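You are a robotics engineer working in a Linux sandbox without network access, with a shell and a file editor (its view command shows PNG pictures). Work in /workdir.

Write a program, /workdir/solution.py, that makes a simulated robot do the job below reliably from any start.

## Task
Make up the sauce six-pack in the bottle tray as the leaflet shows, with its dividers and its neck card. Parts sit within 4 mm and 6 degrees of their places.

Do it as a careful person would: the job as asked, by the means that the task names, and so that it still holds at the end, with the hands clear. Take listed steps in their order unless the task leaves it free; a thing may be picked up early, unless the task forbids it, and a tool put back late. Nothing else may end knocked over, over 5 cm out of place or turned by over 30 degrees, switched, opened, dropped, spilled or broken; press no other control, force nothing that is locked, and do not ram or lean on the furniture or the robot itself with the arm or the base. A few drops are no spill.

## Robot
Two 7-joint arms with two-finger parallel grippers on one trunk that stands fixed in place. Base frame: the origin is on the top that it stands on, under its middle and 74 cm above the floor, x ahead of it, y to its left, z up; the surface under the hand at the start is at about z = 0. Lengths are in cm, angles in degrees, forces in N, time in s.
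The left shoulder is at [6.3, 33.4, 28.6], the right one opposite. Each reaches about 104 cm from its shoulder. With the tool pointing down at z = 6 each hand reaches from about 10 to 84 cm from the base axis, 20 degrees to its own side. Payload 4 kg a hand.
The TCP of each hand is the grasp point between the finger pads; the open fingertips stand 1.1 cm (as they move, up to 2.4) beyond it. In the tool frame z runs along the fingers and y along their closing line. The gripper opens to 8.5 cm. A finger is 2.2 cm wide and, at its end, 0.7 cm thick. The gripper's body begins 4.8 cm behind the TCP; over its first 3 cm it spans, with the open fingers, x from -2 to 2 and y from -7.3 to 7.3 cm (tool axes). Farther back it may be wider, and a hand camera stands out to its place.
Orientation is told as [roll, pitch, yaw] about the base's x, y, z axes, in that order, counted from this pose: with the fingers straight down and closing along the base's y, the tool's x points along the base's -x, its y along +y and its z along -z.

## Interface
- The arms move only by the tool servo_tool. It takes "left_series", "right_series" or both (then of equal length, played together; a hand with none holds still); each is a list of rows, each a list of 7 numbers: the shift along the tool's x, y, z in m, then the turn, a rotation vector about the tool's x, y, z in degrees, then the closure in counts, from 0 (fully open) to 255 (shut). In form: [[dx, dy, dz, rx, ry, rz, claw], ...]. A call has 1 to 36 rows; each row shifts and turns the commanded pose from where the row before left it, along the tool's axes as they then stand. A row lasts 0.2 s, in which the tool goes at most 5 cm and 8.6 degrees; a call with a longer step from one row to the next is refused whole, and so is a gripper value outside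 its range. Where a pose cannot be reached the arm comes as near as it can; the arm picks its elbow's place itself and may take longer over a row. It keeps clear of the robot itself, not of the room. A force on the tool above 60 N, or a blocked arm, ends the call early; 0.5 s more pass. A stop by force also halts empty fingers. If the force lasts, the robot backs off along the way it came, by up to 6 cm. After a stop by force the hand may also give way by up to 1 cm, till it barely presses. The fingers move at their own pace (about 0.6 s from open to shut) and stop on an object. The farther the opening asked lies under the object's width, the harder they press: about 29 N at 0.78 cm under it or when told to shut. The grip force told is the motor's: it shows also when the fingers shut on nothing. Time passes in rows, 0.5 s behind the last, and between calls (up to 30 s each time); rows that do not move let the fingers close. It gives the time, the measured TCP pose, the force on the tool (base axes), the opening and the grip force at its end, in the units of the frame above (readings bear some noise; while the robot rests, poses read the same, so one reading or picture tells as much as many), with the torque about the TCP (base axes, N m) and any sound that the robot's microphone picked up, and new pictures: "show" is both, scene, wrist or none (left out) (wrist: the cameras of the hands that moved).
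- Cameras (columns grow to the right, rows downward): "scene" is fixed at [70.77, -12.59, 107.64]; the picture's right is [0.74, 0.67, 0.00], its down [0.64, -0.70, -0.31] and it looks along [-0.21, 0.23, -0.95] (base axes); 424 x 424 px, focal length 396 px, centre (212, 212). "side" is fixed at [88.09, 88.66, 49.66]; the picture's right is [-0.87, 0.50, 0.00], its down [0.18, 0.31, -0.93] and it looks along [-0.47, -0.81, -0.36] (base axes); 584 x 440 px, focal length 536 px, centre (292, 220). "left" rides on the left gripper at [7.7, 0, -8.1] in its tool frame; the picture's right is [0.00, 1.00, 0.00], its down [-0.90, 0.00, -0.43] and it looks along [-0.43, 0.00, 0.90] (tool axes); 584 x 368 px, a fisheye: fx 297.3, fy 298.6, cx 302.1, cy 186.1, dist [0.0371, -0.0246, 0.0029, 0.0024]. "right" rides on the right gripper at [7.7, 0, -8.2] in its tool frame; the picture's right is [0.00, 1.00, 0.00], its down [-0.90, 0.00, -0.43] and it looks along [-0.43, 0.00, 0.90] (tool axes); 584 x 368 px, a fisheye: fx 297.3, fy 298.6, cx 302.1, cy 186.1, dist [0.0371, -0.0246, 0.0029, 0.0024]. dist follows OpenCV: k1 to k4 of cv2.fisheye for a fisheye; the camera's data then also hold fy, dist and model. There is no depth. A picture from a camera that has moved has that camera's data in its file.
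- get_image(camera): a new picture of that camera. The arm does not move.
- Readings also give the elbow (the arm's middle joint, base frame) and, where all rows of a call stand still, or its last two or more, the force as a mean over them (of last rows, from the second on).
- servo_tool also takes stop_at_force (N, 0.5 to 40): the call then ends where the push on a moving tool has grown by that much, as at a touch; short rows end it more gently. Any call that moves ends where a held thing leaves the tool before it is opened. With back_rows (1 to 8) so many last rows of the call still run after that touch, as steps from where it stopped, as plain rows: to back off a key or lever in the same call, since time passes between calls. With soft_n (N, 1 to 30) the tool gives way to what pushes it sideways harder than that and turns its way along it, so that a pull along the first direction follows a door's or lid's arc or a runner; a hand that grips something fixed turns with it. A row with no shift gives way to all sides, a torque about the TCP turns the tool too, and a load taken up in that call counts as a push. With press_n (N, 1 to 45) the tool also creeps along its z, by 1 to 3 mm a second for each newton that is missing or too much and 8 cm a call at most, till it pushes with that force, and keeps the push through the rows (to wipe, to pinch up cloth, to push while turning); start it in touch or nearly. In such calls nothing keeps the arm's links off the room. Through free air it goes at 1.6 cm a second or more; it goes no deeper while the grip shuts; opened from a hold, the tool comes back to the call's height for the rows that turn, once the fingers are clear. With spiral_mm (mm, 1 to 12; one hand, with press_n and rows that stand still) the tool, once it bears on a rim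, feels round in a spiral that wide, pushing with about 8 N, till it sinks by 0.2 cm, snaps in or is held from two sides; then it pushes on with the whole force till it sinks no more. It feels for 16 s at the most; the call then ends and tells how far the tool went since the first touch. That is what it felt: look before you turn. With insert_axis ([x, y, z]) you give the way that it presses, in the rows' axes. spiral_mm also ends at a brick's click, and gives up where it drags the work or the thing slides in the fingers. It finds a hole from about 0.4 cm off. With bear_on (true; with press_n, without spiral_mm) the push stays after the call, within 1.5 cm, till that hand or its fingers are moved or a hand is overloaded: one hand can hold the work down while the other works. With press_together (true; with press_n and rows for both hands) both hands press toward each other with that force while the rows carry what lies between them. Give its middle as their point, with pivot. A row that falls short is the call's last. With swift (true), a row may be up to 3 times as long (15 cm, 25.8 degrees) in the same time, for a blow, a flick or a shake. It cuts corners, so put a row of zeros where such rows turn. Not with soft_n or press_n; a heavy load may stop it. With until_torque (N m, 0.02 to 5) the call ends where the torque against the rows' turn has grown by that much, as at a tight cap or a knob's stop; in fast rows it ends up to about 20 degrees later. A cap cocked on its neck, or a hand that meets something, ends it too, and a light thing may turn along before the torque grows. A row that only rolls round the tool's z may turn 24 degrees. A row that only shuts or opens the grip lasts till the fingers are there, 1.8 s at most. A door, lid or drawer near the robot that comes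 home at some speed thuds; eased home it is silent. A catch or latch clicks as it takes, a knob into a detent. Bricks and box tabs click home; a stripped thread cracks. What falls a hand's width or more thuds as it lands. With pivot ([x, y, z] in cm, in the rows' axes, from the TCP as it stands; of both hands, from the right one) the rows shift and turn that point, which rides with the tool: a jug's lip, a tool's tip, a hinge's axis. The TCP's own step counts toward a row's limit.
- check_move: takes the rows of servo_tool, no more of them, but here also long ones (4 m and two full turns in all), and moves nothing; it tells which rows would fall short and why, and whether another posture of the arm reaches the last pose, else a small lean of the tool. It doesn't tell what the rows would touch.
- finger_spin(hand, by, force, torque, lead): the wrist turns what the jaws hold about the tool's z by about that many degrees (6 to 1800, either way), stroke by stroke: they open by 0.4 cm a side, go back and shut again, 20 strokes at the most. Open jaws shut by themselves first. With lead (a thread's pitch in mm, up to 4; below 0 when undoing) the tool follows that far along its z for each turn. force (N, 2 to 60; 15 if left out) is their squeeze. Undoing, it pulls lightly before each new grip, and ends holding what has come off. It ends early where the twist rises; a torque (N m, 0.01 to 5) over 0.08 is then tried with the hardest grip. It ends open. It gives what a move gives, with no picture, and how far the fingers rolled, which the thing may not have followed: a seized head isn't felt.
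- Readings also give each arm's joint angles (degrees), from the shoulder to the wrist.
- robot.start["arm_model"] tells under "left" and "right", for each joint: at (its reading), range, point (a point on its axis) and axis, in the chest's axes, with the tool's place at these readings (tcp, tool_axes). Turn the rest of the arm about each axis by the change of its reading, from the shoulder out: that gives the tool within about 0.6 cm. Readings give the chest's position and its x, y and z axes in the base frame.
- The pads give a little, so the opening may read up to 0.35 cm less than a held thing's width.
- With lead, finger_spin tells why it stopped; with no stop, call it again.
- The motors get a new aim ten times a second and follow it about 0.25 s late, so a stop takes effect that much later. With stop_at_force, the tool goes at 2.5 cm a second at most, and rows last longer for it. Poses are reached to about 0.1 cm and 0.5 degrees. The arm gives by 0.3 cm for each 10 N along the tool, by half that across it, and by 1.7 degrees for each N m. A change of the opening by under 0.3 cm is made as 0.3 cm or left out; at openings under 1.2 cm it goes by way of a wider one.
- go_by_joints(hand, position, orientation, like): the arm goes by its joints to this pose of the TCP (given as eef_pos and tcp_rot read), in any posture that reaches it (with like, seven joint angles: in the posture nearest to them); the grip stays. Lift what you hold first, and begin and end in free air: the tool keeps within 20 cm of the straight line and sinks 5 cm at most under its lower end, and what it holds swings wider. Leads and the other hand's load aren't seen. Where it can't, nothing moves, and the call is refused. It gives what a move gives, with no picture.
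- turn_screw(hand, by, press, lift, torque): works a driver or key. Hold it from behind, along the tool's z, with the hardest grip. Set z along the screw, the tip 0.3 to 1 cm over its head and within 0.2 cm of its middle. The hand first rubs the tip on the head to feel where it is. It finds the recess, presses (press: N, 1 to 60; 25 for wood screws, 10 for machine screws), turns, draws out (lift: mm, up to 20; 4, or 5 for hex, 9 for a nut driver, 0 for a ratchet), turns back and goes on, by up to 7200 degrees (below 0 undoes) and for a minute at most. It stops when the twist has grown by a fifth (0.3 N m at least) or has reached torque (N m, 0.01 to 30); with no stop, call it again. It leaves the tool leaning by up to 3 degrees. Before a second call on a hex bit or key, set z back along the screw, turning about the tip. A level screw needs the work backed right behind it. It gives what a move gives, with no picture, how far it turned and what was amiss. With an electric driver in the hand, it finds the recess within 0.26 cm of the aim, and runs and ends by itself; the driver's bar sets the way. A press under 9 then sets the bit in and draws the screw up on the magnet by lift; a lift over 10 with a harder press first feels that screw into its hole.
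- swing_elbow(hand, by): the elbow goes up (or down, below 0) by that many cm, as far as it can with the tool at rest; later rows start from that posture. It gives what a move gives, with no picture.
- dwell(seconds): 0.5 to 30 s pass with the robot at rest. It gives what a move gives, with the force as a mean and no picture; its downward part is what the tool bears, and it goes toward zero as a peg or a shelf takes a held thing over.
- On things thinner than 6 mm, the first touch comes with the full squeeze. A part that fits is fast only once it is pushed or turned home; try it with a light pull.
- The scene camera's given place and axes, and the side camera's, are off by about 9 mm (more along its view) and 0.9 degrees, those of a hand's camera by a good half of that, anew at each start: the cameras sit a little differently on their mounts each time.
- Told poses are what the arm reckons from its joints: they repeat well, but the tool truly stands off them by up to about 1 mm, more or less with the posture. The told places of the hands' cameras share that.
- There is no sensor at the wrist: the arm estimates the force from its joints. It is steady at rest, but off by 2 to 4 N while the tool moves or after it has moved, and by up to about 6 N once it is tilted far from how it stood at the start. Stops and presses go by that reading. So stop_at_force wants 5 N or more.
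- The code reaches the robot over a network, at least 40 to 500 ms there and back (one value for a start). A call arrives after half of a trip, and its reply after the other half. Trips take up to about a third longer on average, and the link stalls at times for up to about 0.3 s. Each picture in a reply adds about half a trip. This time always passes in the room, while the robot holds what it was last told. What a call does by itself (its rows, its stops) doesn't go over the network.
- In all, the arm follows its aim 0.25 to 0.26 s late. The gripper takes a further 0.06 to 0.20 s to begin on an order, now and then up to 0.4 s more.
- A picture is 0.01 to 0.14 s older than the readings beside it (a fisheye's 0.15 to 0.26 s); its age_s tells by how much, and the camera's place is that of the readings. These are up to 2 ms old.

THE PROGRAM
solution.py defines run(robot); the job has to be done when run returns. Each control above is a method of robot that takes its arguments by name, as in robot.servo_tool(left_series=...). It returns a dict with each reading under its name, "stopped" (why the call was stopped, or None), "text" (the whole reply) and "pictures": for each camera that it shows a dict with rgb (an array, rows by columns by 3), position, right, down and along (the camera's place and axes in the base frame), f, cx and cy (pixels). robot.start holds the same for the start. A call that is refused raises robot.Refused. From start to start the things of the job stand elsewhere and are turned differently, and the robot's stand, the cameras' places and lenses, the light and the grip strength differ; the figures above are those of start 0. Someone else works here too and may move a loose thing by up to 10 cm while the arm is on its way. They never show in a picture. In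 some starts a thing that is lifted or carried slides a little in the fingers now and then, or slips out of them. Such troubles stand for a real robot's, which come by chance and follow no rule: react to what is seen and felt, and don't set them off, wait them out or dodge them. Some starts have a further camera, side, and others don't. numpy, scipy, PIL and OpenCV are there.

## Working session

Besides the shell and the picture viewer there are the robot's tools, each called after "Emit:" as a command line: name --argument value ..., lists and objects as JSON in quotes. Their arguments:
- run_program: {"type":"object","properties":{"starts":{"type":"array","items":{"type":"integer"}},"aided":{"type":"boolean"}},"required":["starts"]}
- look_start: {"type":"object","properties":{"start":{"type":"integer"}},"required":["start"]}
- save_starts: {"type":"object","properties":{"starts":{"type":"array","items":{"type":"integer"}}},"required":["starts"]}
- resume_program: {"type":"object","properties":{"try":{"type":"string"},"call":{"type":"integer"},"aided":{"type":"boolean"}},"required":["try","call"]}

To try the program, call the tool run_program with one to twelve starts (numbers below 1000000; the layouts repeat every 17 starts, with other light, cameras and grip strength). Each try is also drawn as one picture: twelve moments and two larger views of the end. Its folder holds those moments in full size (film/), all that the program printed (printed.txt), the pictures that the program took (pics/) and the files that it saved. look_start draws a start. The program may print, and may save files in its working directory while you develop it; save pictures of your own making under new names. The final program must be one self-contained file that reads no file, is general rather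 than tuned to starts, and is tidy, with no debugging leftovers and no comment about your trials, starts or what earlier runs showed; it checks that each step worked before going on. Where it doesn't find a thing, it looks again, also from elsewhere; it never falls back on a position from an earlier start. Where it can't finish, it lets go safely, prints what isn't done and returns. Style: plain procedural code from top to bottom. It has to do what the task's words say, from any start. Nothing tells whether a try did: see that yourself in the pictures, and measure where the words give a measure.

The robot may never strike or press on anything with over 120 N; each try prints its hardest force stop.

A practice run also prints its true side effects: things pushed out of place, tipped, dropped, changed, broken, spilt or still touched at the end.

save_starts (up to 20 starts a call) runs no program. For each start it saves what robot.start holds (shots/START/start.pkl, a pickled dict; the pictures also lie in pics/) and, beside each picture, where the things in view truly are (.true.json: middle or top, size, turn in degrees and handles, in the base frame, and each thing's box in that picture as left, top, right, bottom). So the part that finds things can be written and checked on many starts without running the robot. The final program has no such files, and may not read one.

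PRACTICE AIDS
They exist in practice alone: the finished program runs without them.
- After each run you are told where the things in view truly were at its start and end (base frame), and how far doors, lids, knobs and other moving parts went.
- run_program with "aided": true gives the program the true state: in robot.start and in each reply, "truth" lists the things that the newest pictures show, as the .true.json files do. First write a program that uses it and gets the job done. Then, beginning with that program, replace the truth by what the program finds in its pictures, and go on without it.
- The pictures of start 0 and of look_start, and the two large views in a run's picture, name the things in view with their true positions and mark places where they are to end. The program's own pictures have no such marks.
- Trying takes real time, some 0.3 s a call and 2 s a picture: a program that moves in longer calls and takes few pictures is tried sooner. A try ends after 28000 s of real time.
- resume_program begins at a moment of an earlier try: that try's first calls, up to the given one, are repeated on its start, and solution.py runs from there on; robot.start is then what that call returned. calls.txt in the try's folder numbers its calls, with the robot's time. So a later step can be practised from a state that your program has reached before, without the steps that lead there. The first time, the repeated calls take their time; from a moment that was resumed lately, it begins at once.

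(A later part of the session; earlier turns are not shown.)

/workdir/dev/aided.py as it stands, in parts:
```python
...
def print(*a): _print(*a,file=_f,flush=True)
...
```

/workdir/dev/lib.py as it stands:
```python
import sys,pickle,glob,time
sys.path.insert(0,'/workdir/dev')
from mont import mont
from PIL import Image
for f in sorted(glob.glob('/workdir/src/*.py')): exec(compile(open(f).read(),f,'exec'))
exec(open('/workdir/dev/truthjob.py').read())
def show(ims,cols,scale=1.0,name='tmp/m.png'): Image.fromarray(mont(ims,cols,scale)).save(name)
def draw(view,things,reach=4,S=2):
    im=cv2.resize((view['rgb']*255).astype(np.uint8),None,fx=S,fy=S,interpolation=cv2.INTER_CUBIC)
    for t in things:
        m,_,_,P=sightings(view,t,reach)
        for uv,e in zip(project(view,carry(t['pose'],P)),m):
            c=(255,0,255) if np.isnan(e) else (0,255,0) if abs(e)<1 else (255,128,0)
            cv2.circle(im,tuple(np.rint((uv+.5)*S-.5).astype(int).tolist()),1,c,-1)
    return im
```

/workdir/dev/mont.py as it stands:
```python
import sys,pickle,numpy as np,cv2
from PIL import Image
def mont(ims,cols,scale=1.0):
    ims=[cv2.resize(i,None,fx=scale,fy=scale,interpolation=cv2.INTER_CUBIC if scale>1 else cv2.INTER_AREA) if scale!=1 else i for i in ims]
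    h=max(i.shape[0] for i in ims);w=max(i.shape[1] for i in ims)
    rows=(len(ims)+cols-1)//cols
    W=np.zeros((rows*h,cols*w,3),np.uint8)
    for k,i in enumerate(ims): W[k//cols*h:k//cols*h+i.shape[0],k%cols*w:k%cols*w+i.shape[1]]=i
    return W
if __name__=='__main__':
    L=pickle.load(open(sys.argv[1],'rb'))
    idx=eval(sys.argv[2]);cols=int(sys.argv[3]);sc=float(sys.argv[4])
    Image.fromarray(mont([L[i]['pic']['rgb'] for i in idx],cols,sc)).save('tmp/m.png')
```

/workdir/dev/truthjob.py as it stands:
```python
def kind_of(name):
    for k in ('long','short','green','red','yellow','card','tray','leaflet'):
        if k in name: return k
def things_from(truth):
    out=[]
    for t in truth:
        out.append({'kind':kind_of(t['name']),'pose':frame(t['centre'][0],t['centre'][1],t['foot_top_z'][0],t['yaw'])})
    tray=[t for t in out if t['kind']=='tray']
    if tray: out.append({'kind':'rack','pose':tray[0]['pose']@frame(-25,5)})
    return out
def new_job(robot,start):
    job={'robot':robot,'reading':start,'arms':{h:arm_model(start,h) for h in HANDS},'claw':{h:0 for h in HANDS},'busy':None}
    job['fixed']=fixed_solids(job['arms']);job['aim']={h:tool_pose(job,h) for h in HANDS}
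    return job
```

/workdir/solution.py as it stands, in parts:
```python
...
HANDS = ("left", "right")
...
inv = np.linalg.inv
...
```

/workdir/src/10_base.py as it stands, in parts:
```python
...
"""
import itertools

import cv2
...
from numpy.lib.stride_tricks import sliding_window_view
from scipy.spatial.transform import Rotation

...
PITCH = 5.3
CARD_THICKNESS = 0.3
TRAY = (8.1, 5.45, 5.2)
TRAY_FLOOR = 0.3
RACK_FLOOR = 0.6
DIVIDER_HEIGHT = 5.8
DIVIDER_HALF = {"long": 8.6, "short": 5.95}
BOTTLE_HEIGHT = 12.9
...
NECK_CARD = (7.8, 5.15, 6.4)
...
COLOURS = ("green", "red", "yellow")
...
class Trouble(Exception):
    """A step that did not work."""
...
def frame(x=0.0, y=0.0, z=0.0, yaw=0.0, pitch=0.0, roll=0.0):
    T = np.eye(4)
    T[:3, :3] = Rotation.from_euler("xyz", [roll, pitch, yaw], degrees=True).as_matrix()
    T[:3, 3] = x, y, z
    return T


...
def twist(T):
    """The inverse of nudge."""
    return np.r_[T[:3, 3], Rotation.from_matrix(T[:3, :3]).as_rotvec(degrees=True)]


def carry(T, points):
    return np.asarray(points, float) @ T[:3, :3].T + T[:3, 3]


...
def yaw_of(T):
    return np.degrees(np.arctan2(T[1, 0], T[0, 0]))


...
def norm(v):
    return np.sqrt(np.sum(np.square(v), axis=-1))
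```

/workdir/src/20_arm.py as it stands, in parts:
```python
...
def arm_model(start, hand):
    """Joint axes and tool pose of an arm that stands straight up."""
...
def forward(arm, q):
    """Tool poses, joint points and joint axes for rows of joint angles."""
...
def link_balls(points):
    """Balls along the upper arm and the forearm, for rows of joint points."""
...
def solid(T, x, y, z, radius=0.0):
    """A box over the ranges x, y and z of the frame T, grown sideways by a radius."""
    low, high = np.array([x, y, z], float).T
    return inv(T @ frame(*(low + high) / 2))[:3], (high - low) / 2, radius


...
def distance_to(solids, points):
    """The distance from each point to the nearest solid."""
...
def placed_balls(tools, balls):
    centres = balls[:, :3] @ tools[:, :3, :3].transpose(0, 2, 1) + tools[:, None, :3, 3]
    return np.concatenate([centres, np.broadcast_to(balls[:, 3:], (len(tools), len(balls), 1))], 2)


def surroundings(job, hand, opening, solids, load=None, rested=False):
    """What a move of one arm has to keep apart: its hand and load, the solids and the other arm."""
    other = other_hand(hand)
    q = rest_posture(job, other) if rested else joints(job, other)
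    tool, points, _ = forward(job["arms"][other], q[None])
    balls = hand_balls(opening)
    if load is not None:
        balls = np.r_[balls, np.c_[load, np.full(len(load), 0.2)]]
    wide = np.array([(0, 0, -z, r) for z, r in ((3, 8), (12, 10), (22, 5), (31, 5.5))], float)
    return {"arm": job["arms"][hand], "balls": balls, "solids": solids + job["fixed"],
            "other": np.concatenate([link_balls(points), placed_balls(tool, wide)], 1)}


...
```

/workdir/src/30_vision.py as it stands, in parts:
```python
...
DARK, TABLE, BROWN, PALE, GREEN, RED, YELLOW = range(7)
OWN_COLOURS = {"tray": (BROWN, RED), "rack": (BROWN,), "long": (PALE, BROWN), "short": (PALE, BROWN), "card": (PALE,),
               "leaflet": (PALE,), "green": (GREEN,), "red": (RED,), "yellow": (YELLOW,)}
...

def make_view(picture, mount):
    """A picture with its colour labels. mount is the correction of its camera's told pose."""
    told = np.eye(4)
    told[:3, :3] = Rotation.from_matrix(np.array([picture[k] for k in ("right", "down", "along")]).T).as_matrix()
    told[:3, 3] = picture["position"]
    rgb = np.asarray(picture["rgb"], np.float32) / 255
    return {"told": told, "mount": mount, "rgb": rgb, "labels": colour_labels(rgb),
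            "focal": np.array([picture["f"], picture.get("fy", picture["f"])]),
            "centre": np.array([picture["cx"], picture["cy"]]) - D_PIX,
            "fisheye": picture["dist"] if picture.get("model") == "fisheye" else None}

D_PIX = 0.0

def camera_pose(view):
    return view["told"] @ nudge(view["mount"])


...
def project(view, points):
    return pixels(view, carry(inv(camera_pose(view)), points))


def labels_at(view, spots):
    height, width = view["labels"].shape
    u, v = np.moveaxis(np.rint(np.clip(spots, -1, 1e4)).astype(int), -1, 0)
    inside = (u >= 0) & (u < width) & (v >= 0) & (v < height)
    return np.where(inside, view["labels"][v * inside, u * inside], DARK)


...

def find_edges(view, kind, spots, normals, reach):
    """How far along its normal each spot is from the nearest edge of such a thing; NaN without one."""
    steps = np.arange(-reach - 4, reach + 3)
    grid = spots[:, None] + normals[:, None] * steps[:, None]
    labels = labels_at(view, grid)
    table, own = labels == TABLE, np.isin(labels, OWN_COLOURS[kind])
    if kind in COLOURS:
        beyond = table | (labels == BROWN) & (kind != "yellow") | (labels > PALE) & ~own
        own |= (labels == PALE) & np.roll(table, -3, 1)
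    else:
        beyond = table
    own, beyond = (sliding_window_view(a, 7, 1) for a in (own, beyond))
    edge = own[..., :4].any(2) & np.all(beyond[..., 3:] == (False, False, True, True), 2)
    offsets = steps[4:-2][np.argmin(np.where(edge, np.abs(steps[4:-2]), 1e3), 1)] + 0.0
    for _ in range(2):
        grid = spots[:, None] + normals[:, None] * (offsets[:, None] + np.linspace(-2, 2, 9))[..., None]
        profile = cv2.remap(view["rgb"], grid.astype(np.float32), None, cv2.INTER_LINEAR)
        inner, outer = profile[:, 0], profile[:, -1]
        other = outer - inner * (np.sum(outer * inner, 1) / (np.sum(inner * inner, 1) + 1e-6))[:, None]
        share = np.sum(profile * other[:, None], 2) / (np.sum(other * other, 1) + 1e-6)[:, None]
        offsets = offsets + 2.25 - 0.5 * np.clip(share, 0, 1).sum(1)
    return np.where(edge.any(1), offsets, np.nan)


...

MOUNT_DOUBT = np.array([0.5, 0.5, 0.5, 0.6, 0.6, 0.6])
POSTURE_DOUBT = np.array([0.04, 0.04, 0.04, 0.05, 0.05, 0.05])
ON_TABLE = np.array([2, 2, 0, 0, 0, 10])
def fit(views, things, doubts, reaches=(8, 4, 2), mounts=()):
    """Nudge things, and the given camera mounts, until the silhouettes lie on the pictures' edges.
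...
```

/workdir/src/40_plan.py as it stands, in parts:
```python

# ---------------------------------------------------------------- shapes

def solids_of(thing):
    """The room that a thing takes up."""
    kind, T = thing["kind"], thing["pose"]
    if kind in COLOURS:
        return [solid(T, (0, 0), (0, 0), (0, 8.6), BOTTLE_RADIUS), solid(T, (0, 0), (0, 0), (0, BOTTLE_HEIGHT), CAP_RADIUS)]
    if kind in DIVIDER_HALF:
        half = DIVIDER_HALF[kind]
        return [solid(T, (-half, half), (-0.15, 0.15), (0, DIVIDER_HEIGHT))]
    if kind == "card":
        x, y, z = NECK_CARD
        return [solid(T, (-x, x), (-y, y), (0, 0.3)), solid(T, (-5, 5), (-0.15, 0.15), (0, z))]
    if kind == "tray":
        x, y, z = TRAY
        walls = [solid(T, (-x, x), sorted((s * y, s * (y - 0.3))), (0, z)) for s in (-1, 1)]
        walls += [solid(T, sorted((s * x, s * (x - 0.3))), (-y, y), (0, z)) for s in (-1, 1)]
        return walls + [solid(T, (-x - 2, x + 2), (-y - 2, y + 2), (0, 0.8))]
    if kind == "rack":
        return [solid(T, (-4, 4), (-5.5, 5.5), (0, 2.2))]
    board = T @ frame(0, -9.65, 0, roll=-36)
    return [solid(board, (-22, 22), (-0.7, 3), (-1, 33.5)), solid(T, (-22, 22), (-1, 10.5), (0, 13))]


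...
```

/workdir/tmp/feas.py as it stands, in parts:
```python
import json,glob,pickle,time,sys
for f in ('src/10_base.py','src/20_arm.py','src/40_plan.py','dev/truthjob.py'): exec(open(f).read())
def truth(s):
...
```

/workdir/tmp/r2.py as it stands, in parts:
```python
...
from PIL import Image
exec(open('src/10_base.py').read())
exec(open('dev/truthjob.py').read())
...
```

```bash
cd /workdir && cat > src/15_shapes.py <<'E'


# ---------------------------------------------------------------- shapes

def slab(*sections):
    """The corners of a convex piece, from its level sections (half length, half width, height)."""
    return np.array([(a * x, b * y, z) for x, y, z in sections for a in (-1, 1) for b in (-1, 1)], float)


def lathe(*sections):
    """Points on a convex round piece, from its sections (radius, height)."""
    return np.array([(r * np.cos(a), r * np.sin(a), z) for r, z in sections for a in np.radians(range(0, 360, 15))])


def block(x, y, z):
    return slab((x, y, 0), (x, y, z))


def divider_shape(half):
    body = half - 0.9
    return [slab((body - 0.4, 0.15, 0), (body, 0.15, 0.8), (body, 0.15, 3.2)),
            slab((half, 0.15, 3.1), (half, 0.15, DIVIDER_HEIGHT))]


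# Each kind of thing as a camera sees it: a union of convex pieces, less its holes.
BOTTLE = [lathe((2.15, 0), (2.23, 0.4), (2.23, 7.7), (1.85, 8.4), (1.06, 9.7)), lathe((1.06, 9), (1.06, 11.5)),
          lathe((1.25, 11.25), (1.25, BOTTLE_HEIGHT))]
LEAFLET_BOARD = frame(0, -9.63, 0, roll=-29.7)
SHAPES = {"tray": [block(*TRAY_FRAME), block(*TRAY)],
          "rack": [block(*RACK)],
          "leaflet": [carry(LEAFLET_BOARD, block(21.2, 0.1, 30.6))],
          "card": [block(*NECK_CARD[:2], 0.3), slab((5, 0.15, 0.3), (4.5, 0.15, 5.6), (3.7, 0.15, NECK_CARD[2]))],
          **{kind: divider_shape(half) for kind, half in DIVIDER_HALF.items()},
          **{colour: BOTTLE for colour in COLOURS}}
HOLES = {"card": [lathe((1.55, 0.15)) + (x, y, 0) for x in (-PITCH, 0, PITCH) for y in (-PITCH / 2, PITCH / 2)]}
E
python3 - <<'E'
s=open('src/10_base.py').read()
s=s.replace("CARD_THICKNESS = 0.3\n","").replace("TRAY_FLOOR = 0.3\n","TRAY_FRAME = (10.1, 7.45, 0.6)\nTRAY_FLOOR = 0.3\nRACK = (4.0, 5.6, 1.85)\nRACK_GROOVES = (-4, 0, 4)\n")
s=s.replace("from scipy.spatial.transform","from scipy.spatial import ConvexHull\nfrom scipy.spatial.transform").replace("import itertools\n","import functools\nimport itertools\n")
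open('src/10_base.py','w').write(s)
s=open('src/30_vision.py').read()
s=s.replace(" - D_PIX","").replace("\nD_PIX = 0.0\n","\n").replace("offsets, np.nan)","offsets - EDGE_BLOOM, np.nan)")
s=s.replace("def find_edges(","EDGE_BLOOM = 0.2\n\n\ndef find_edges(")
s=s.replace("MOUNT_DOUBT = np.array([0.5, 0.5, 0.5, 0.6, 0.6, 0.6])","MOUNT_DOUBT = np.array([0.5, 0.5, 1.0, 0.6, 0.6, 0.6])")
s+='''

# ---------------------------------------------------------------- searching

CELL = 0.7


@functools.lru_cache(None)
def probes(kind):
    """Points in a thing and points in the air around it."""
    random = np.random.default_rng(0)
    corners = np.concatenate(SHAPES[kind])
    points = random.uniform(corners.min(0) - 3, corners.max(0) + 3, (40000, 3))
    faces = [ConvexHull(piece).equations for piece in SHAPES[kind]]
    outside = np.min([(points @ f[:, :3].T + f[:, 3]).max(1) for f in faces], 0)
    body, halo = outside < 0, (outside > 1.2) & (outside < 2.2)
    centres = np.array([hole.mean(0) for hole in HOLES.get(kind, [])]).reshape(-1, 3)
    for centre in centres:
        body &= norm(points - centre) > 1.8
    return points[body][:70], np.r_[points[halo][:70], np.repeat(centres, 6, 0)]


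def tally(views, low, high):
    """For the cells of a box: how many of the pictures show each colour there."""
    axes = [np.arange(a, b, CELL, dtype=np.float32) for a, b in zip(low, high)]
    cells = np.stack(np.meshgrid(*axes, indexing="ij"), -1)
    counts = np.zeros((7, *cells.shape[:3]), np.uint8)
    for view in views:
        labels = labels_at(view, project(view, cells))
        for label in range(TABLE, 7):
            counts[label] += labels == label
    return {"cells": cells, "counts": counts}


def search(space, kind, rests, allowed, count=1):
    """The poses in which a thing best explains the colours seen, with their scores from 0 to 1.

    rests are the attitudes to try. The middle of the thing is tried in the allowed cells at the
    height that an attitude gives it, or at any height where allowed has a third axis.
    """
    cells, counts = space["cells"], space["counts"].astype(np.float32)
    seen = counts.sum(0) + 0.5
    filled = (counts[list(OWN_COLOURS[kind])].sum(0) - 2 * counts[TABLE]) / seen
    empty = np.minimum(2.5 * counts[TABLE] / seen, 1)
    body, halo = probes(kind)
    middle = body[np.argmin(norm(body - body.mean(0)))]
    likely = (filled > 0.1) & allowed.reshape(*filled.shape[:2], -1)

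    def mean_over(values, spots, steps):
        at = np.clip(spots[:, None] + np.rint(steps / CELL).astype(int), 0, np.array(values.shape) - 1)
        return values[at[..., 0], at[..., 1], at[..., 2]].mean(1)

    found = []
    for rest in rests:
        pivot = carry(rest, middle)
        spots = np.argwhere(likely) if allowed.ndim == 3 else np.argwhere(likely[..., [int(pivot[2] / CELL + 0.5)]])
        if allowed.ndim == 2:
            spots[:, 2] = int(pivot[2] / CELL + 0.5)
        scores = mean_over(filled, spots, carry(rest, body[:12]) - pivot)
        spots = spots[np.argsort(-scores)[:1500]]
        air = carry(rest, halo)
        air = air[air[:, 2] > -0.5] if allowed.ndim == 2 else air
        scores = mean_over(filled, spots, carry(rest, body) - pivot) * mean_over(empty, spots, air - pivot)
        for i in np.argsort(-scores)[:200 * (count - 1) + 1]:
            shift = (cells[tuple(spots[i])] - pivot) * (1, 1, allowed.ndim == 3)
            found.append((scores[i], shift, rest))
    best = []
    for score, shift, rest in sorted(found, key=lambda entry: -entry[0]):
        pose = frame(*shift) @ rest
        if all(norm(carry(pose, middle) - carry(other, middle)) > 4 for _, other in best):
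            best.append((float(score), pose))
        if len(best) == count:
            break
    return best


def table_top(space):
    """The cells of the table's top that were seen bare, and its whole extent."""
    counts = space["counts"][..., 0]
    bare = (counts[TABLE] > 0.6 * counts.sum(0)).astype(np.uint8)
    bare = cv2.morphologyEx(bare, cv2.MORPH_OPEN, np.ones((9, 9), np.uint8))
    extent = np.zeros_like(bare)
    if bare.any():
        cv2.fillConvexPoly(extent, cv2.convexHull(cv2.findNonZero(bare)), 1)
    return bare > 0, extent > 0
'''
open('src/30_vision.py','w').write(s)
s=open('src/40_plan.py').read()
s=s.replace("# ---------------------------------------------------------------- shapes\n","# ---------------------------------------------------------------- obstacles\n")
s=s.replace("board = T @ frame(0, -9.65, 0, roll=-36)\n    return [solid(board, (-22, 22), (-0.7, 3), (-1, 33.5))","return [solid(T @ LEAFLET_BOARD, (-22, 22), (-0.7, 3), (-1, 31.3))")
open('src/40_plan.py','w').write(s)
E
cat > tmp/t4.py <<'E'
exec(open('dev/lib.py').read())
np.set_printoptions(precision=2,suppress=True,linewidth=180)
for d in sorted(glob.glob('runs/007*')):
    L=pickle.load(open(d+'/log.pkl','rb'))
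    ls=[l for l in L if l['tag']=='survey']
    M={c:np.zeros(6) for c in('left','right','scene')}
    V=[make_view(l['pic'],M[l['cam']]) for l in ls]
    th=[t for l in L[:12] for t in things_from(l['truth'])]
    t0=time.time()
    sp=tally(V,(-20,-65,0),(95,85,29));bare,ext=table_top(sp)
    print(d,round(time.time()-t0,1))
    for kind in('tray','leaflet','rack','card','green','red','yellow'):
        t0=time.time()
        rests=[frame(yaw=y) for y in ([0] if kind in COLOURS else range(0,360 if kind=='leaflet' else 180,6))]
        R=search(sp,kind,rests,ext,4 if kind in COLOURS else 3)
        out=[]
        for s,T in R:
            e=[(norm(t['pose'][:2,3]-T[:2,3]),(yaw_of(T)-yaw_of(t['pose'])+90)%180-90) for t in th if t['kind']==kind]
            e=min(e) if e else (-1,0)
            out.append('%.2f(%.1f,%d)'%(s,e[0],e[1] if kind not in COLOURS else 0))
        print('  ',kind,*out,'t%.1f'%(time.time()-t0))
E
time python3 tmp/t4.py
```

```text
runs/007_start1 0.9
   tray 0.63(0.5,-3) 0.46(3.2,-87) 0.42(4.5,39) t0.2
   leaflet 0.29(1.2,12) 0.27(5.4,-5) 0.26(5.8,25) t0.5
   rack 0.40(31.3,-75) 0.38(20.8,3) 0.36(31.3,14) t0.2
   card 0.61(0.1,0) 0.36(55.9,0) 0.34(41.0,42) t0.3
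   green 0.53(0.9,0) 0.44(0.7,0) 0.02(15.5,0) 0.01(28.6,0) t0.1
   red 0.50(1.1,0) 0.48(0.8,0) 0.02(3.2,0) 0.02(31.4,0) t0.1
   yellow 0.47(1.2,0) 0.45(0.7,0) 0.01(36.8,0) 0.00(39.0,0) t0.1
runs/007_start10 0.8
   tray 0.51(0.8,0) 0.35(3.5,-84) 0.34(3.7,54) t0.2
   leaflet 0.29(74.9,87) 0.28(73.9,87) 0.28(58.9,2) t0.5
   rack 0.35(31.0,0) 0.35(21.5,84) 0.35(19.1,6) t0.2
   card 0.56(1.5,-1) 0.34(56.1,5) 0.32(56.0,-85) t0.3
   green 0.36(1.6,0) 0.29(0.3,0) 0.07(5.4,0) 0.02(23.5,0) t0.0
   red 0.45(0.9,0) 0.26(0.8,0) 0.01(34.4,0) 0.01(44.9,0) t0.0
   yellow 0.38(0.4,0) 0.28(1.1,0) 0.00(13.7,0) 0.00(26.3,0) t0.0
runs/007_start13 0.8
   tray 0.67(0.6,3) 0.46(3.8,-87) 0.42(3.7,-21) t0.2
   leaflet 0.27(3.2,-21) 0.26(55.3,-87) 0.26(7.4,14) t0.5
   rack 0.42(30.4,-87) 0.42(20.7,3) 0.40(31.6,8) t0.2
   card 0.74(0.2,-2) 0.30(23.5,-20) 0.29(68.2,52) t0.2
   green 0.64(0.4,0) 0.60(1.0,0) 0.03(29.2,0) 0.01(32.6,0) t0.0
   red 0.66(0.8,0) 0.63(0.9,0) 0.01(18.9,0) 0.01(22.6,0) t0.0
   yellow 0.55(0.6,0) 0.44(0.4,0) 0.01(30.6,0) 0.00(37.2,0) t0.0
runs/007_start14 0.8
   tray 0.66(0.8,0) 0.46(3.2,-47) 0.40(3.0,-23) t0.2
   leaflet 0.26(15.4,-23) 0.23(15.2,-5) 0.23(64.6,85) t0.5
   rack 0.48(31.9,6) 0.42(20.1,0) 0.40(30.9,84) t0.1
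   card 0.52(0.6,2) 0.32(38.1,20) 0.28(44.2,20) t0.2
   green 0.49(0.8,0) 0.46(3.0,0) 0.02(14.9,0) 0.00(29.4,0) t0.0
   red 0.57(0.3,0) 0.40(0.5,0) 0.01(21.0,0) 0.00(22.5,0) t0.0
   yellow 0.53(1.0,0) 0.45(0.3,0) 0.01(11.5,0) 0.00(18.1,0) t0.0
runs/007_start3 0.8
   tray 0.62(0.5,0) 0.45(4.3,6) 0.42(2.9,-89) t0.2
   leaflet 0.29(69.1,86) 0.29(20.3,-4) 0.29(69.7,86) t0.5
   rack 0.42(30.8,12) 0.42(21.3,-83) 0.41(20.5,6) t0.2
   card 0.59(0.2,5) 0.34(50.7,29) 0.33(54.1,-85) t0.2
   green 0.30(1.6,0) 0.26(0.5,0) 0.04(27.2,0) 0.01(30.7,0) t0.0
   red 0.43(0.7,0) 0.38(0.8,0) 0.01(33.7,0) 0.01(15.4,0) t0.0
   yellow 0.42(0.4,0) 0.41(1.0,0) 0.02(14.9,0) 0.01(26.3,0) t0.0
runs/007_start4 0.8
   tray 0.63(1.1,8) 0.44(4.5,3) 0.43(2.8,-27) t0.2
   leaflet 0.34(2.8,3) 0.28(26.3,-3) 0.28(7.7,3) t0.5
   rack 0.45(21.5,8) 0.38(31.5,-81) 0.38(21.6,-81) t0.2
   card 0.47(0.2,-1) 0.34(61.6,-1) 0.30(59.9,-13) t0.2
   green 0.05(0.3,0) 0.01(18.5,0) 0.00(46.5,0) 0.00(34.2,0) t0.0
   red 0.21(0.6,0) 0.13(0.8,0) 0.02(17.1,0) 0.00(41.3,0) t0.0
   yellow 0.30(0.2,0) 0.00(50.6,0) 0.00(43.4,0) 0.00(43.6,0) t0.0
runs/007_start5 0.8
   tray 0.57(0.8,0) 0.46(4.0,-90) 0.45(3.3,-30) t0.2
   leaflet 0.31(41.8,-14) 0.29(37.3,-14) 0.29(45.6,-14) t0.4
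   rack 0.43(31.2,0) 0.40(20.3,6) 0.39(22.9,84) t0.1
   card 0.44(1.1,1) 0.34(46.1,-65) 0.34(43.2,-23) t0.2
   green 0.29(0.4,0) 0.26(1.1,0) 0.06(13.3,0) 0.04(17.7,0) t0.0
   red 0.36(0.2,0) 0.32(0.6,0) 0.01(22.8,0) 0.01(41.3,0) t0.0
   yellow 0.38(0.3,0) 0.36(0.9,0) 0.01(26.3,0) 0.00(34.8,0) t0.0
runs/007_start6 0.8
   tray 0.70(1.5,3) 0.47(2.4,-27) 0.39(4.3,63) t0.2
   leaflet 0.30(2.3,5) 0.28(2.9,-7) 0.27(16.7,-1) t0.5
   rack 0.42(30.5,-9) 0.41(20.8,-81) 0.41(19.5,9) t0.2
   card 0.60(0.2,-2) 0.36(52.1,82) 0.31(61.5,40) t0.2
   green 0.43(0.3,0) 0.37(0.3,0) 0.08(10.3,0) 0.01(24.4,0) t0.0
   red 0.50(0.4,0) 0.29(0.3,0) 0.00(28.4,0) 0.00(23.6,0) t0.0
   yellow 0.51(0.6,0) 0.45(0.4,0) 0.01(11.6,0) 0.00(28.7,0) t0.0
runs/007_start7 0.8
   tray 0.72(0.8,0) 0.43(3.0,-24) 0.40(3.2,84) t0.2
   leaflet 0.28(66.1,5) 0.27(72.6,-90) 0.27(73.3,-90) t0.6
   rack 0.47(30.4,-84) 0.46(31.3,-6) 0.42(20.5,12) t0.2
   card 0.63(0.6,0) 0.34(59.0,0) 0.32(21.7,-12) t0.2
   green 0.61(0.1,0) 0.34(0.3,0) 0.03(14.2,0) 0.01(34.8,0) t0.0
   red 0.63(0.4,0) 0.47(0.4,0) 0.01(13.3,0) 0.01(10.3,0) t0.0
   yellow 0.62(0.7,0) 0.61(0.5,0) 0.01(19.6,0) 0.00(49.8,0) t0.0
runs/007_start8 0.8
   tray 0.70(1.1,6) 0.44(2.9,-5) 0.34(3.4,-47) t0.2
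   leaflet 0.27(7.3,-1) 0.27(4.6,35) 0.26(4.2,5) t0.5
   rack 0.45(20.2,6) 0.38(31.7,12) 0.37(29.4,84) t0.1
   card 0.39(1.1,5) 0.33(66.3,-73) 0.33(35.6,-67) t0.2
   green 0.17(0.9,0) 0.10(0.2,0) 0.01(10.7,0) 0.01(17.9,0) t0.0
   red 0.31(0.5,0) 0.02(20.5,0) 0.01(28.5,0) 0.01(25.8,0) t0.0
   yellow 0.25(0.7,0) 0.07(1.0,0) 0.01(27.6,0) 0.00(35.5,0) t0.0
real	0m20.649s
user	0m19.750s
sys	0m1.550s
```

```bash
cd /workdir && cat > tmp/t5.py <<'E'
exec(open('dev/lib.py').read())
ims=[]
for d in('runs/007_start4','runs/007_start8'):
    L=pickle.load(open(d+'/log.pkl','rb'))
    for l in L[:6]:
        ims.append(draw(make_view(l['pic'],np.zeros(6)),[t for t in things_from(l['truth']) if t['kind']=='leaflet'],8,1))
show(ims,3)
E
python3 tmp/t5.py
```

```text
(no output)
```

View /workdir/tmp/m.png

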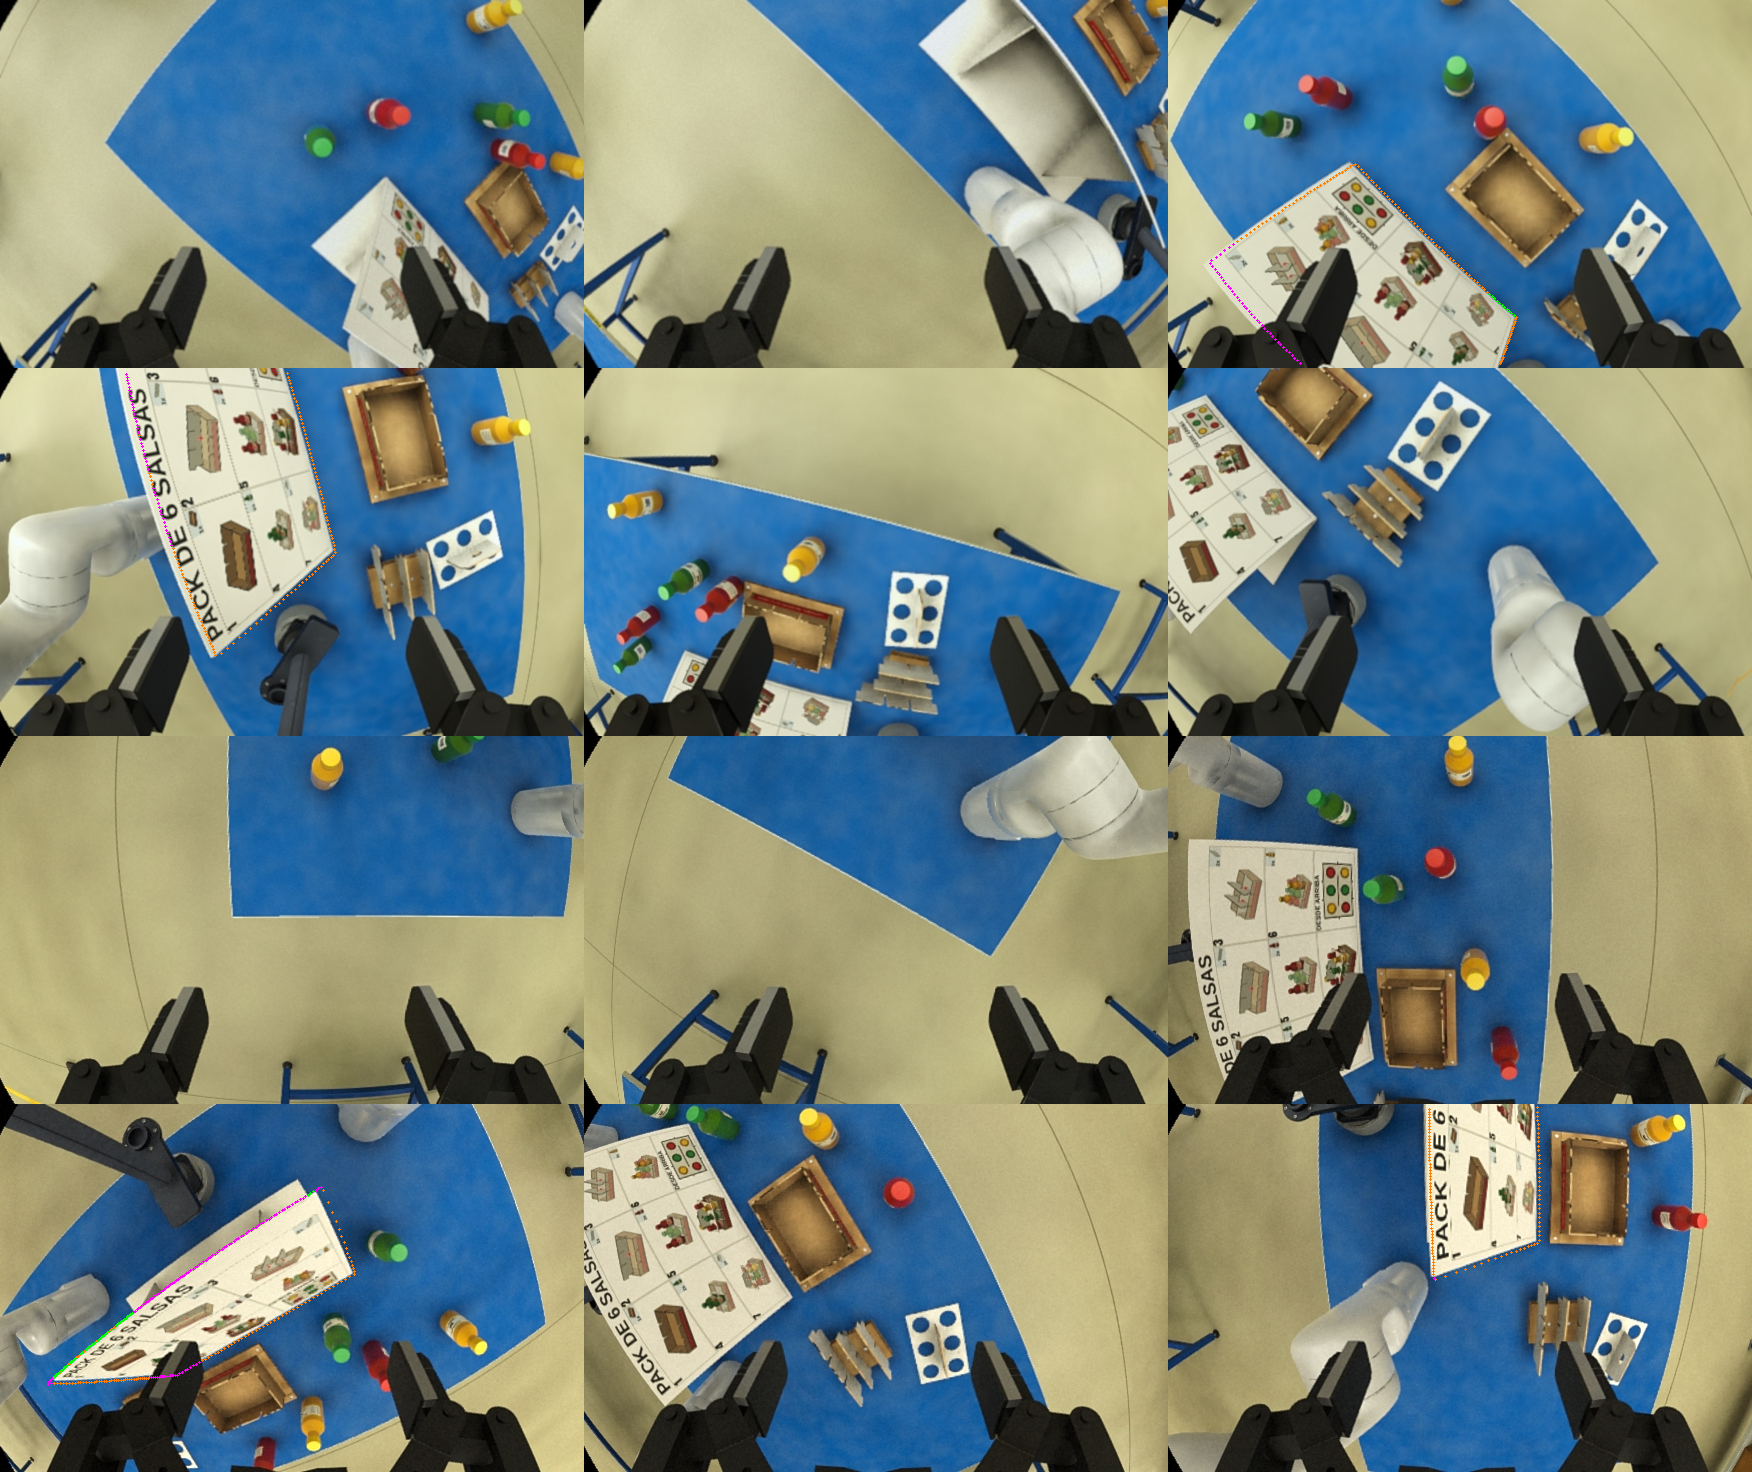

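```bash
cd /workdir && python3 - <<'E'
s=open('src/30_vision.py').read()
a=s.index("@functools.lru_cache(None)\ndef probes")
b=s.index("def search(")
s=s[:a]+'''@functools.lru_cache(None)
def probes(kind):
    """Points in a thing, and points in the air beside its edges."""
    corners = np.concatenate(SHAPES[kind])
    points = np.random.default_rng(0).uniform(corners.min(0) - 3, corners.max(0) + 3, (30000, 3))
    faces = [np.unique(ConvexHull(piece).equations.round(4), axis=0) for piece in SHAPES[kind]]
    outside = np.array([np.sort(points @ f[:, :3].T + f[:, 3], 1)[:, -2:] for f in faces])
    gap = outside[..., 1].min(0)
    body = gap < 0
    halo = (gap > 1.4) & np.any((outside[..., 1] < 2.4) & (outside[..., 0] > -0.4), 0)
    centres = np.array([hole.mean(0) for hole in HOLES.get(kind, [])]).reshape(-1, 3)
    for centre in centres:
        body &= norm(points - centre) > 1.8
    return points[body][:80], np.r_[points[halo][:80], np.repeat(centres, 8, 0)]


def telling_labels(view, table_edge):
    """The labels without those that tell nothing: the robot, the floor and the table close to things."""
    labels = view["labels"].copy()
    table = (labels == TABLE).astype(np.uint8)
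    labels[table > cv2.erode(table, np.ones((4, 4), np.uint8))] = DARK
    if table_edge is not None:
        telling = cv2.fillPoly(np.zeros_like(labels), [project(view, table_edge).astype(np.int32)], 1)
        for *centre, radius in view["robot"]:
            ring = centre + 1.1 * radius * np.array(list(itertools.product((-1, 0, 1), repeat=3))) / 1.4
            if carry(inv(camera_pose(view)), ring)[:, 2].min() > 0:
                cv2.fillConvexPoly(telling, cv2.convexHull(project(view, ring).astype(np.int32)), 0)
        labels[(labels == PALE) & (telling == 0)] = DARK
    return labels


def tally(views, low, high, table_edge=None):
    """For the cells of a box: how many of the pictures show each colour there."""
    axes = [np.arange(a, b, CELL) for a, b in zip(low, high)]
    cells = np.stack(np.meshgrid(*axes, indexing="ij"), -1)
    counts = np.zeros((7, *cells.shape[:3]), np.uint8)
    for view in views:
        labels = labels_at(telling_labels(view, table_edge), project(view, cells))
        for label in range(TABLE, 7):
            counts[label] += labels == label
    return {"cells": cells, "counts": counts}


'''+s[b:]
s=s.replace('''def labels_at(view, spots):
    height, width = view["labels"].shape''','''def labels_at(labels, spots):
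    height, width = labels.shape''').replace('view["labels"][v * inside, u * inside]','labels[v * inside, u * inside]').replace("labels = labels_at(view, grid)",'labels = labels_at(view["labels"], grid)')
a=s.index("def table_top(")
s=s[:a]+'''def table_edge_in(views):
    """Points round the edge of the table."""
    space = tally(views, (*ROOM[0][:2], 0), (*ROOM[1][:2], CELL))
    counts = space["counts"][..., 0]
    bare = (counts[TABLE] > 0.4 * counts.sum(0)).astype(np.uint8)
    bare = cv2.morphologyEx(bare, cv2.MORPH_OPEN, np.ones((9, 9), np.uint8))
    if not bare.any():
        raise Trouble("the table is not to be seen")
    corners = cv2.convexHull(space["cells"][bare > 0][:, 0, :2].astype(np.float32))[:, 0]
    edge = np.concatenate([np.linspace(a, b, int(norm(b - a) / 3) + 1, endpoint=False)
                           for a, b in zip(corners, np.roll(corners, -1, 0))])
    return np.c_[edge, np.zeros(len(edge))]


def inside_edge(table_edge, points):
    """How far points are inside the table's edge."""
    faces = ConvexHull(table_edge[:, :2]).equations
    return -(points[..., :2] @ faces[:, :2].T + faces[:, 2]).max(-1)
'''
s=s.replace("CELL = 0.7\n","CELL = 0.7\nROOM = ((-25, -75, 0), (100, 90, 28))\n")
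s=s.replace("def make_view(picture, mount):","def make_view(picture, mount, robot=()):").replace('"mount": mount, "rgb"','"mount": mount, "robot": robot, "rgb"')
open('src/30_vision.py','w').write(s)
s=open('src/15_shapes.py').read()
s=s.replace('block(21.2, 0.1, 30.6))],','block(21.2, 0.15, 30.6)), block(21.2, 9.63, 0.2)],')
open('src/15_shapes.py','w').write(s)
s=open('src/20_arm.py').read()
s=s.replace('''def surroundings(''','''def arm_balls(arm, q):
    """A few wide balls round a whole arm."""
    tool, points, _ = forward(arm, q[None])
    hand = np.array([(0, 0, -z, r) for z, r in ((3, 8), (12, 10), (22, 5), (31, 5.5))], float)
    base = [(*arm["point"][0, :2], z, 5.5) for z in (4, 11, 18)]
    return np.r_[base, link_balls(points)[0], placed_balls(tool, hand)[0]]


def surroundings(''')
s=s.replace('''    tool, points, _ = forward(job["arms"][other], q[None])
    balls = hand_balls''','''    balls = hand_balls''').replace('''    wide = np.array([(0, 0, -z, r) for z, r in ((3, 8), (12, 10), (22, 5), (31, 5.5))], float)
''','').replace('''"other": np.concatenate([link_balls(points), placed_balls(tool, wide)], 1)}''','''"other": arm_balls(job["arms"][other], q)[None, 3:]}''')
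open('src/20_arm.py','w').write(s)
E
cat >> dev/lib.py <<'E'
_st=pickle.load(open('/workdir/shots/0/start.pkl','rb'));ARMS={h:arm_model(_st,h) for h in HANDS}
def logview(l,M):
    balls=np.concatenate([arm_balls(ARMS[h],np.radians(l['r'][h+'_joint angles']))[:(-4 if h==l['cam'] else None)] for h in HANDS])
    return make_view(l['pic'],M[l['cam']],balls)
PAL=np.array([(0,0,0),(0,0,255),(140,80,20),(255,255,255),(0,200,0),(255,0,0),(255,255,0)],np.uint8)
np.set_printoptions(precision=2,suppress=True,linewidth=180)
E
cat > tmp/t4.py <<'E'
exec(open('dev/lib.py').read())
for d in sorted(glob.glob('runs/007*')):
    L=pickle.load(open(d+'/log.pkl','rb'))
    ls=[l for l in L if l['tag']=='survey']
    M={c:np.zeros(6) for c in('left','right','scene')}
    V=[logview(l,M) for l in ls]
    th=[t for l in L[:12] for t in things_from(l['truth'])]
    t0=time.time()
    edge=table_edge_in(V)
    if d.endswith('4') and not d.endswith('14'): show([PAL[telling_labels(v,edge)] for v in V],3)
    sp=tally(V,*ROOM,edge);ext=inside_edge(edge,sp['cells'][:,:,0])>0
    print(d,round(time.time()-t0,1))
    found=[]
    for kind in('tray','leaflet','rack','card','green','red','yellow'):
        t0=time.time()
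        rests=[frame(yaw=y) for y in ([0] if kind in COLOURS else range(0,360 if kind=='leaflet' else 180,6))]
        al=ext.copy()
        for t in found:
            al&=distance_to([solid(t['pose'],*zip(np.concatenate(SHAPES[t['kind']]).min(0),np.concatenate(SHAPES[t['kind']]).max(0)))],sp['cells'][:,:,7]+[0,0,0])>(1 if t['kind'] in('tray','leaflet') else -9)
        R=search(sp,kind,rests,al,4 if kind in COLOURS else 3)
        out=[]
        for s,T in R:
            e=[(norm(t['pose'][:2,3]-T[:2,3]),(yaw_of(T)-yaw_of(t['pose'])+90)%180-90) for t in th if t['kind']==kind]
            e=min(e) if e else (-1,0)
            out.append('%.2f(%.1f,%d)'%(s,e[0],e[1] if kind not in COLOURS else 0))
        print('  ',kind,*out,'t%.1f'%(time.time()-t0))
        if kind in('tray','leaflet'):
            found.append({'kind':kind,'pose':R[0][1]})
            n=fit(V,found,[ON_TABLE]*len(found),(14,8,4,2),list(M.values()))
            print('     fit',n,[[twist(inv(t['pose'])@f['pose'])[[0,1,5]] for t in th if t['kind']==f['kind']][:1] for f in found])
            sp=tally(V,*ROOM,edge)
E
time python3 tmp/t4.py
```

```text
runs/007_start1 1.1
   tray 0.72(0.3,-3) 0.58(3.4,-87) 0.55(4.2,27) t0.2
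     fit [440] [[array([ 0.22, -0.06, -0.05])]]
   leaflet 0.68(0.7,0) 0.65(0.3,1) 0.53(3.7,13) t0.5
     fit [448 400] [[array([ 0.25, -0.19, -0.18])], [array([  0.41,  -0.04, 179.59])]]
   rack 0.34(1.0,-3) 0.18(46.8,-27) 0.11(39.8,-75) t0.1
   card 0.83(0.7,6) 0.55(4.3,0) 0.29(38.3,84) t0.3
   green 0.66(0.8,0) 0.61(0.6,0) -0.28(4.0,0) -0.35(4.4,0) t0.0
   red 0.58(0.6,0) 0.54(1.1,0) 0.02(55.4,0) -0.06(52.1,0) t0.0
   yellow 0.53(0.6,0) 0.50(0.5,0) t0.0
runs/007_start10 1.0
   tray 0.78(1.5,0) 0.48(2.8,-84) 0.47(3.8,78) t0.2
     fit [374] [[array([  -0.04,   -0.14, -179.67])]]
   leaflet 0.66(1.4,-3) 0.62(1.0,-3) 0.54(2.5,-9) t0.4
     fit [363 253] [[array([   0.11,   -0.16, -179.63])], [array([  -0.21,    0.01, -179.48])]]
   rack 0.34(0.5,-6) 0.06(3.0,-84) -0.00(33.8,60) t0.1
   card 0.79(0.4,-1) 0.40(4.5,5) 0.36(4.3,-1) t0.3
   green 0.71(0.6,0) 0.49(0.2,0) 0.13(4.0,0) 0.08(6.9,0) t0.0
   red 0.75(0.1,0) 0.60(0.6,0) -0.13(10.9,0) -0.60(4.2,0) t0.0
   yellow 0.54(0.5,0) 0.46(0.3,0) t0.0
runs/007_start13 1.0
   tray 0.75(0.7,-9) 0.55(3.6,-87) 0.49(3.8,-27) t0.2
     fit [415] [[array([ 0.05, -0.2 , -0.04])]]
   leaflet 0.55(1.5,-3) 0.52(0.5,-3) 0.44(3.1,-14) t0.4
     fit [414 251] [[array([ 0.05, -0.21, -0.07])], [array([  -0.06,   -0.18, -179.95])]]
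   rack 0.39(1.2,-3) 0.11(3.1,8) 0.10(2.5,-45) t0.1
   card 0.77(0.4,-2) 0.47(4.6,-2) 0.24(47.7,-50) t0.3
   green 0.73(0.2,0) 0.68(0.8,0) t0.0
   red 0.72(0.1,0) 0.70(0.1,0) -0.05(47.7,0) -0.51(4.1,0) t0.0
   yellow 0.62(0.5,0) 0.43(0.2,0) -0.37(32.5,0) t0.0
runs/007_start14 1.0
   tray 0.73(0.6,0) 0.63(3.8,84) 0.54(3.2,60) t0.2
     fit [441] [[array([0.2 , 0.15, 0.02])]]
   leaflet 0.33(3.9,13) 0.28(8.0,18) 0.24(0.6,0) t0.5
     fit [446  50] [[array([0.21, 0.15, 0.  ])], [array([  -0.56,   -2.81, -168.42])]]
   rack 0.36(0.2,6) 0.10(2.9,-77) 0.08(40.9,6) t0.1
   card 0.82(0.2,-4) 0.39(4.6,2) 0.33(5.0,14) t0.3
   green 0.72(0.3,0) 0.48(1.2,0) 0.01(45.6,0) 0.00(43.9,0) t0.0
   red 0.71(0.5,0) 0.60(0.3,0) 0.00(28.6,0) 0.00(30.1,0) t0.0
   yellow 0.59(0.5,0) 0.57(0.5,0) 0.00(30.4,0) 0.00(44.4,0) t0.0
runs/007_start3 1.0
   tray 0.70(1.4,0) 0.53(4.1,84) 0.52(3.8,-89) t0.2
     fit [359] [[array([ 0.07, -0.09,  0.16])]]
   leaflet 0.61(0.7,1) 0.55(1.0,-4) 0.50(3.0,-16) t0.5
     fit [361 191] [[array([ 0.08, -0.1 ,  0.21])], [array([  -0.15,   -0.05, -179.62])]]
   rack 0.42(0.7,0) 0.20(3.6,-5) 0.05(3.2,-35) t0.1
   card 0.82(0.6,5) 0.49(4.0,-1) 0.29(53.2,-37) t0.2
   green 0.70(0.3,0) 0.53(0.5,0) t0.0
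   red 0.75(0.5,0) 0.66(0.3,0) t0.0
   yellow 0.58(0.2,0) 0.57(0.5,0) t0.0
runs/007_start4 1.1
   tray 0.70(1.2,-9) 0.53(2.6,-27) 0.51(3.6,69) t0.2
     fit [452] [[array([-0.16,  0.12,  0.14])]]
   leaflet 0.62(0.7,-3) 0.61(0.5,3) 0.55(6.1,14) t0.5
     fit [451 506] [[array([-0.  ,  0.17,  0.13])], [array([-0.09,  0.29,  0.47])]]
   rack 0.26(0.5,-3) 0.09(50.7,-27) 0.06(4.6,39) t0.1
   card 0.80(0.3,5) 0.46(4.8,-1) 0.28(58.5,-1) t0.3
   green 0.64(0.3,0) 0.58(0.5,0) -0.25(4.5,0) t0.0
   red 0.63(0.4,0) 0.57(0.1,0) 0.01(49.2,0) -0.41(3.9,0) t0.0
   yellow 0.58(0.3,0) 0.40(0.1,0) t0.0
runs/007_start5 1.0
   tray 0.71(0.6,0) 0.56(2.8,-90) 0.52(3.9,-24) t0.2
     fit [456] [[array([  -0.08,   -0.18, -179.82])]]
   leaflet 0.63(0.6,-2) 0.58(1.6,-2) 0.51(4.0,9) t0.5
     fit [451 410] [[array([  -0.13,   -0.11, -179.77])], [array([-0.29,  0.1 , -0.21])]]
   rack 0.38(0.5,-6) 0.07(3.0,-90) 0.06(3.9,42) t0.1
   card 0.68(0.4,1) 0.33(5.3,7) 0.28(4.9,13) t0.3
   green 0.74(0.5,0) 0.71(0.5,0) 0.09(12.7,0) t0.0
   red 0.65(0.2,0) 0.59(0.5,0) -0.41(7.8,0) -0.63(8.8,0) t0.0
   yellow 0.67(0.3,0) 0.62(0.1,0) 0.06(8.6,0) 0.00(29.9,0) t0.0
runs/007_start6 1.0
   tray 0.73(0.7,-9) 0.51(2.5,-51) 0.50(3.3,45) t0.2
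     fit [458] [[array([   0.03,    0.05, -179.95])]]
   leaflet 0.66(1.0,0) 0.60(0.7,5) 0.49(4.4,10) t0.5
     fit [464 487] [[array([   0.01,   -0.05, -179.78])], [array([-0.04,  0.15, -0.45])]]
   rack 0.47(0.3,-3) 0.10(29.8,15) 0.09(3.0,-69) t0.1
   card 0.77(0.2,4) 0.41(4.7,4) 0.32(55.3,16) t0.2
   green 0.70(0.2,0) 0.69(0.8,0) 0.14(9.7,0) -0.19(46.4,0) t0.0
   red 0.70(0.4,0) 0.54(1.2,0) -0.08(7.8,0) t0.0
   yellow 0.60(0.1,0) 0.53(0.1,0) t0.0
runs/007_start7 0.9
   tray 0.83(0.2,0) 0.53(3.0,84) 0.47(3.1,-90) t0.2
     fit [410] [[array([  -0.25,   -0.23, -179.75])]]
   leaflet 0.65(1.2,0) 0.65(0.5,0) 0.49(2.8,-12) t0.5
     fit [410 268] [[array([  -0.28,   -0.24, -179.74])], [array([  -0.47,   -0.18, -179.76])]]
   rack 0.41(0.5,-6) 0.10(3.1,-84) 0.06(3.4,78) t0.1
   card 0.67(0.5,0) 0.26(52.6,-24) 0.26(4.7,0) t0.3
   green 0.67(0.3,0) 0.46(0.5,0) 0.10(14.4,0) 0.02(21.5,0) t0.0
   red 0.68(0.4,0) 0.63(0.5,0) 0.05(12.3,0) t0.0
   yellow 0.65(0.3,0) 0.62(0.4,0) -0.06(49.7,0) -0.26(48.7,0) t0.0
runs/007_start8 0.9
   tray 0.78(1.0,0) 0.47(2.5,-35) 0.43(3.6,48) t0.2
     fit [420] [[array([ 0.16, -0.2 , -0.02])]]
   leaflet 0.72(0.3,-1) 0.70(1.1,-1) 0.54(3.5,11) t0.5
     fit [425 455] [[array([ 0.18, -0.22, -0.02])], [array([ 0.15, -0.02, -0.03])]]
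   rack 0.34(0.5,6) 0.10(2.7,-89) -0.03(52.3,60) t0.1
   card 0.75(0.8,-1) 0.44(4.5,-1) 0.37(3.6,-85) t0.3
   green 0.68(0.7,0) 0.63(0.3,0) 0.00(36.3,0) t0.0
   red 0.81(0.2,0) 0.72(0.6,0) t0.0
   yellow 0.58(0.7,0) 0.57(1.2,0) -0.68(3.0,0) t0.0
real	0m42.123s
user	0m42.638s
sys	0m2.444s
```

```bash
cd /workdir && cat > tmp/t5.py <<'E'
exec(open('dev/lib.py').read())
L=pickle.load(open('runs/007_start14/log.pkl','rb'))
ls=[l for l in L if l['tag']=='survey']
M={c:np.zeros(6) for c in('left','right','scene')}
V=[logview(l,M) for l in ls];edge=table_edge_in(V)
lf=[t for l in L for t in things_from(l['truth']) if t['kind']=='leaflet'][:1]
print(lf)
show([draw(v,lf,8,1) for v in V]+[PAL[telling_labels(v,edge)] for v in V],4,0.8)
E
python3 tmp/t5.py
```

```text
[{'kind': 'leaflet', 'pose': array([[ 0.02, -1.  ,  0.  , -9.9 ],
       [ 1.  ,  0.02,  0.  , 28.  ],
       [ 0.  ,  0.  ,  1.  ,  0.  ],
       [ 0.  ,  0.  ,  0.  ,  1.  ]])}]
```

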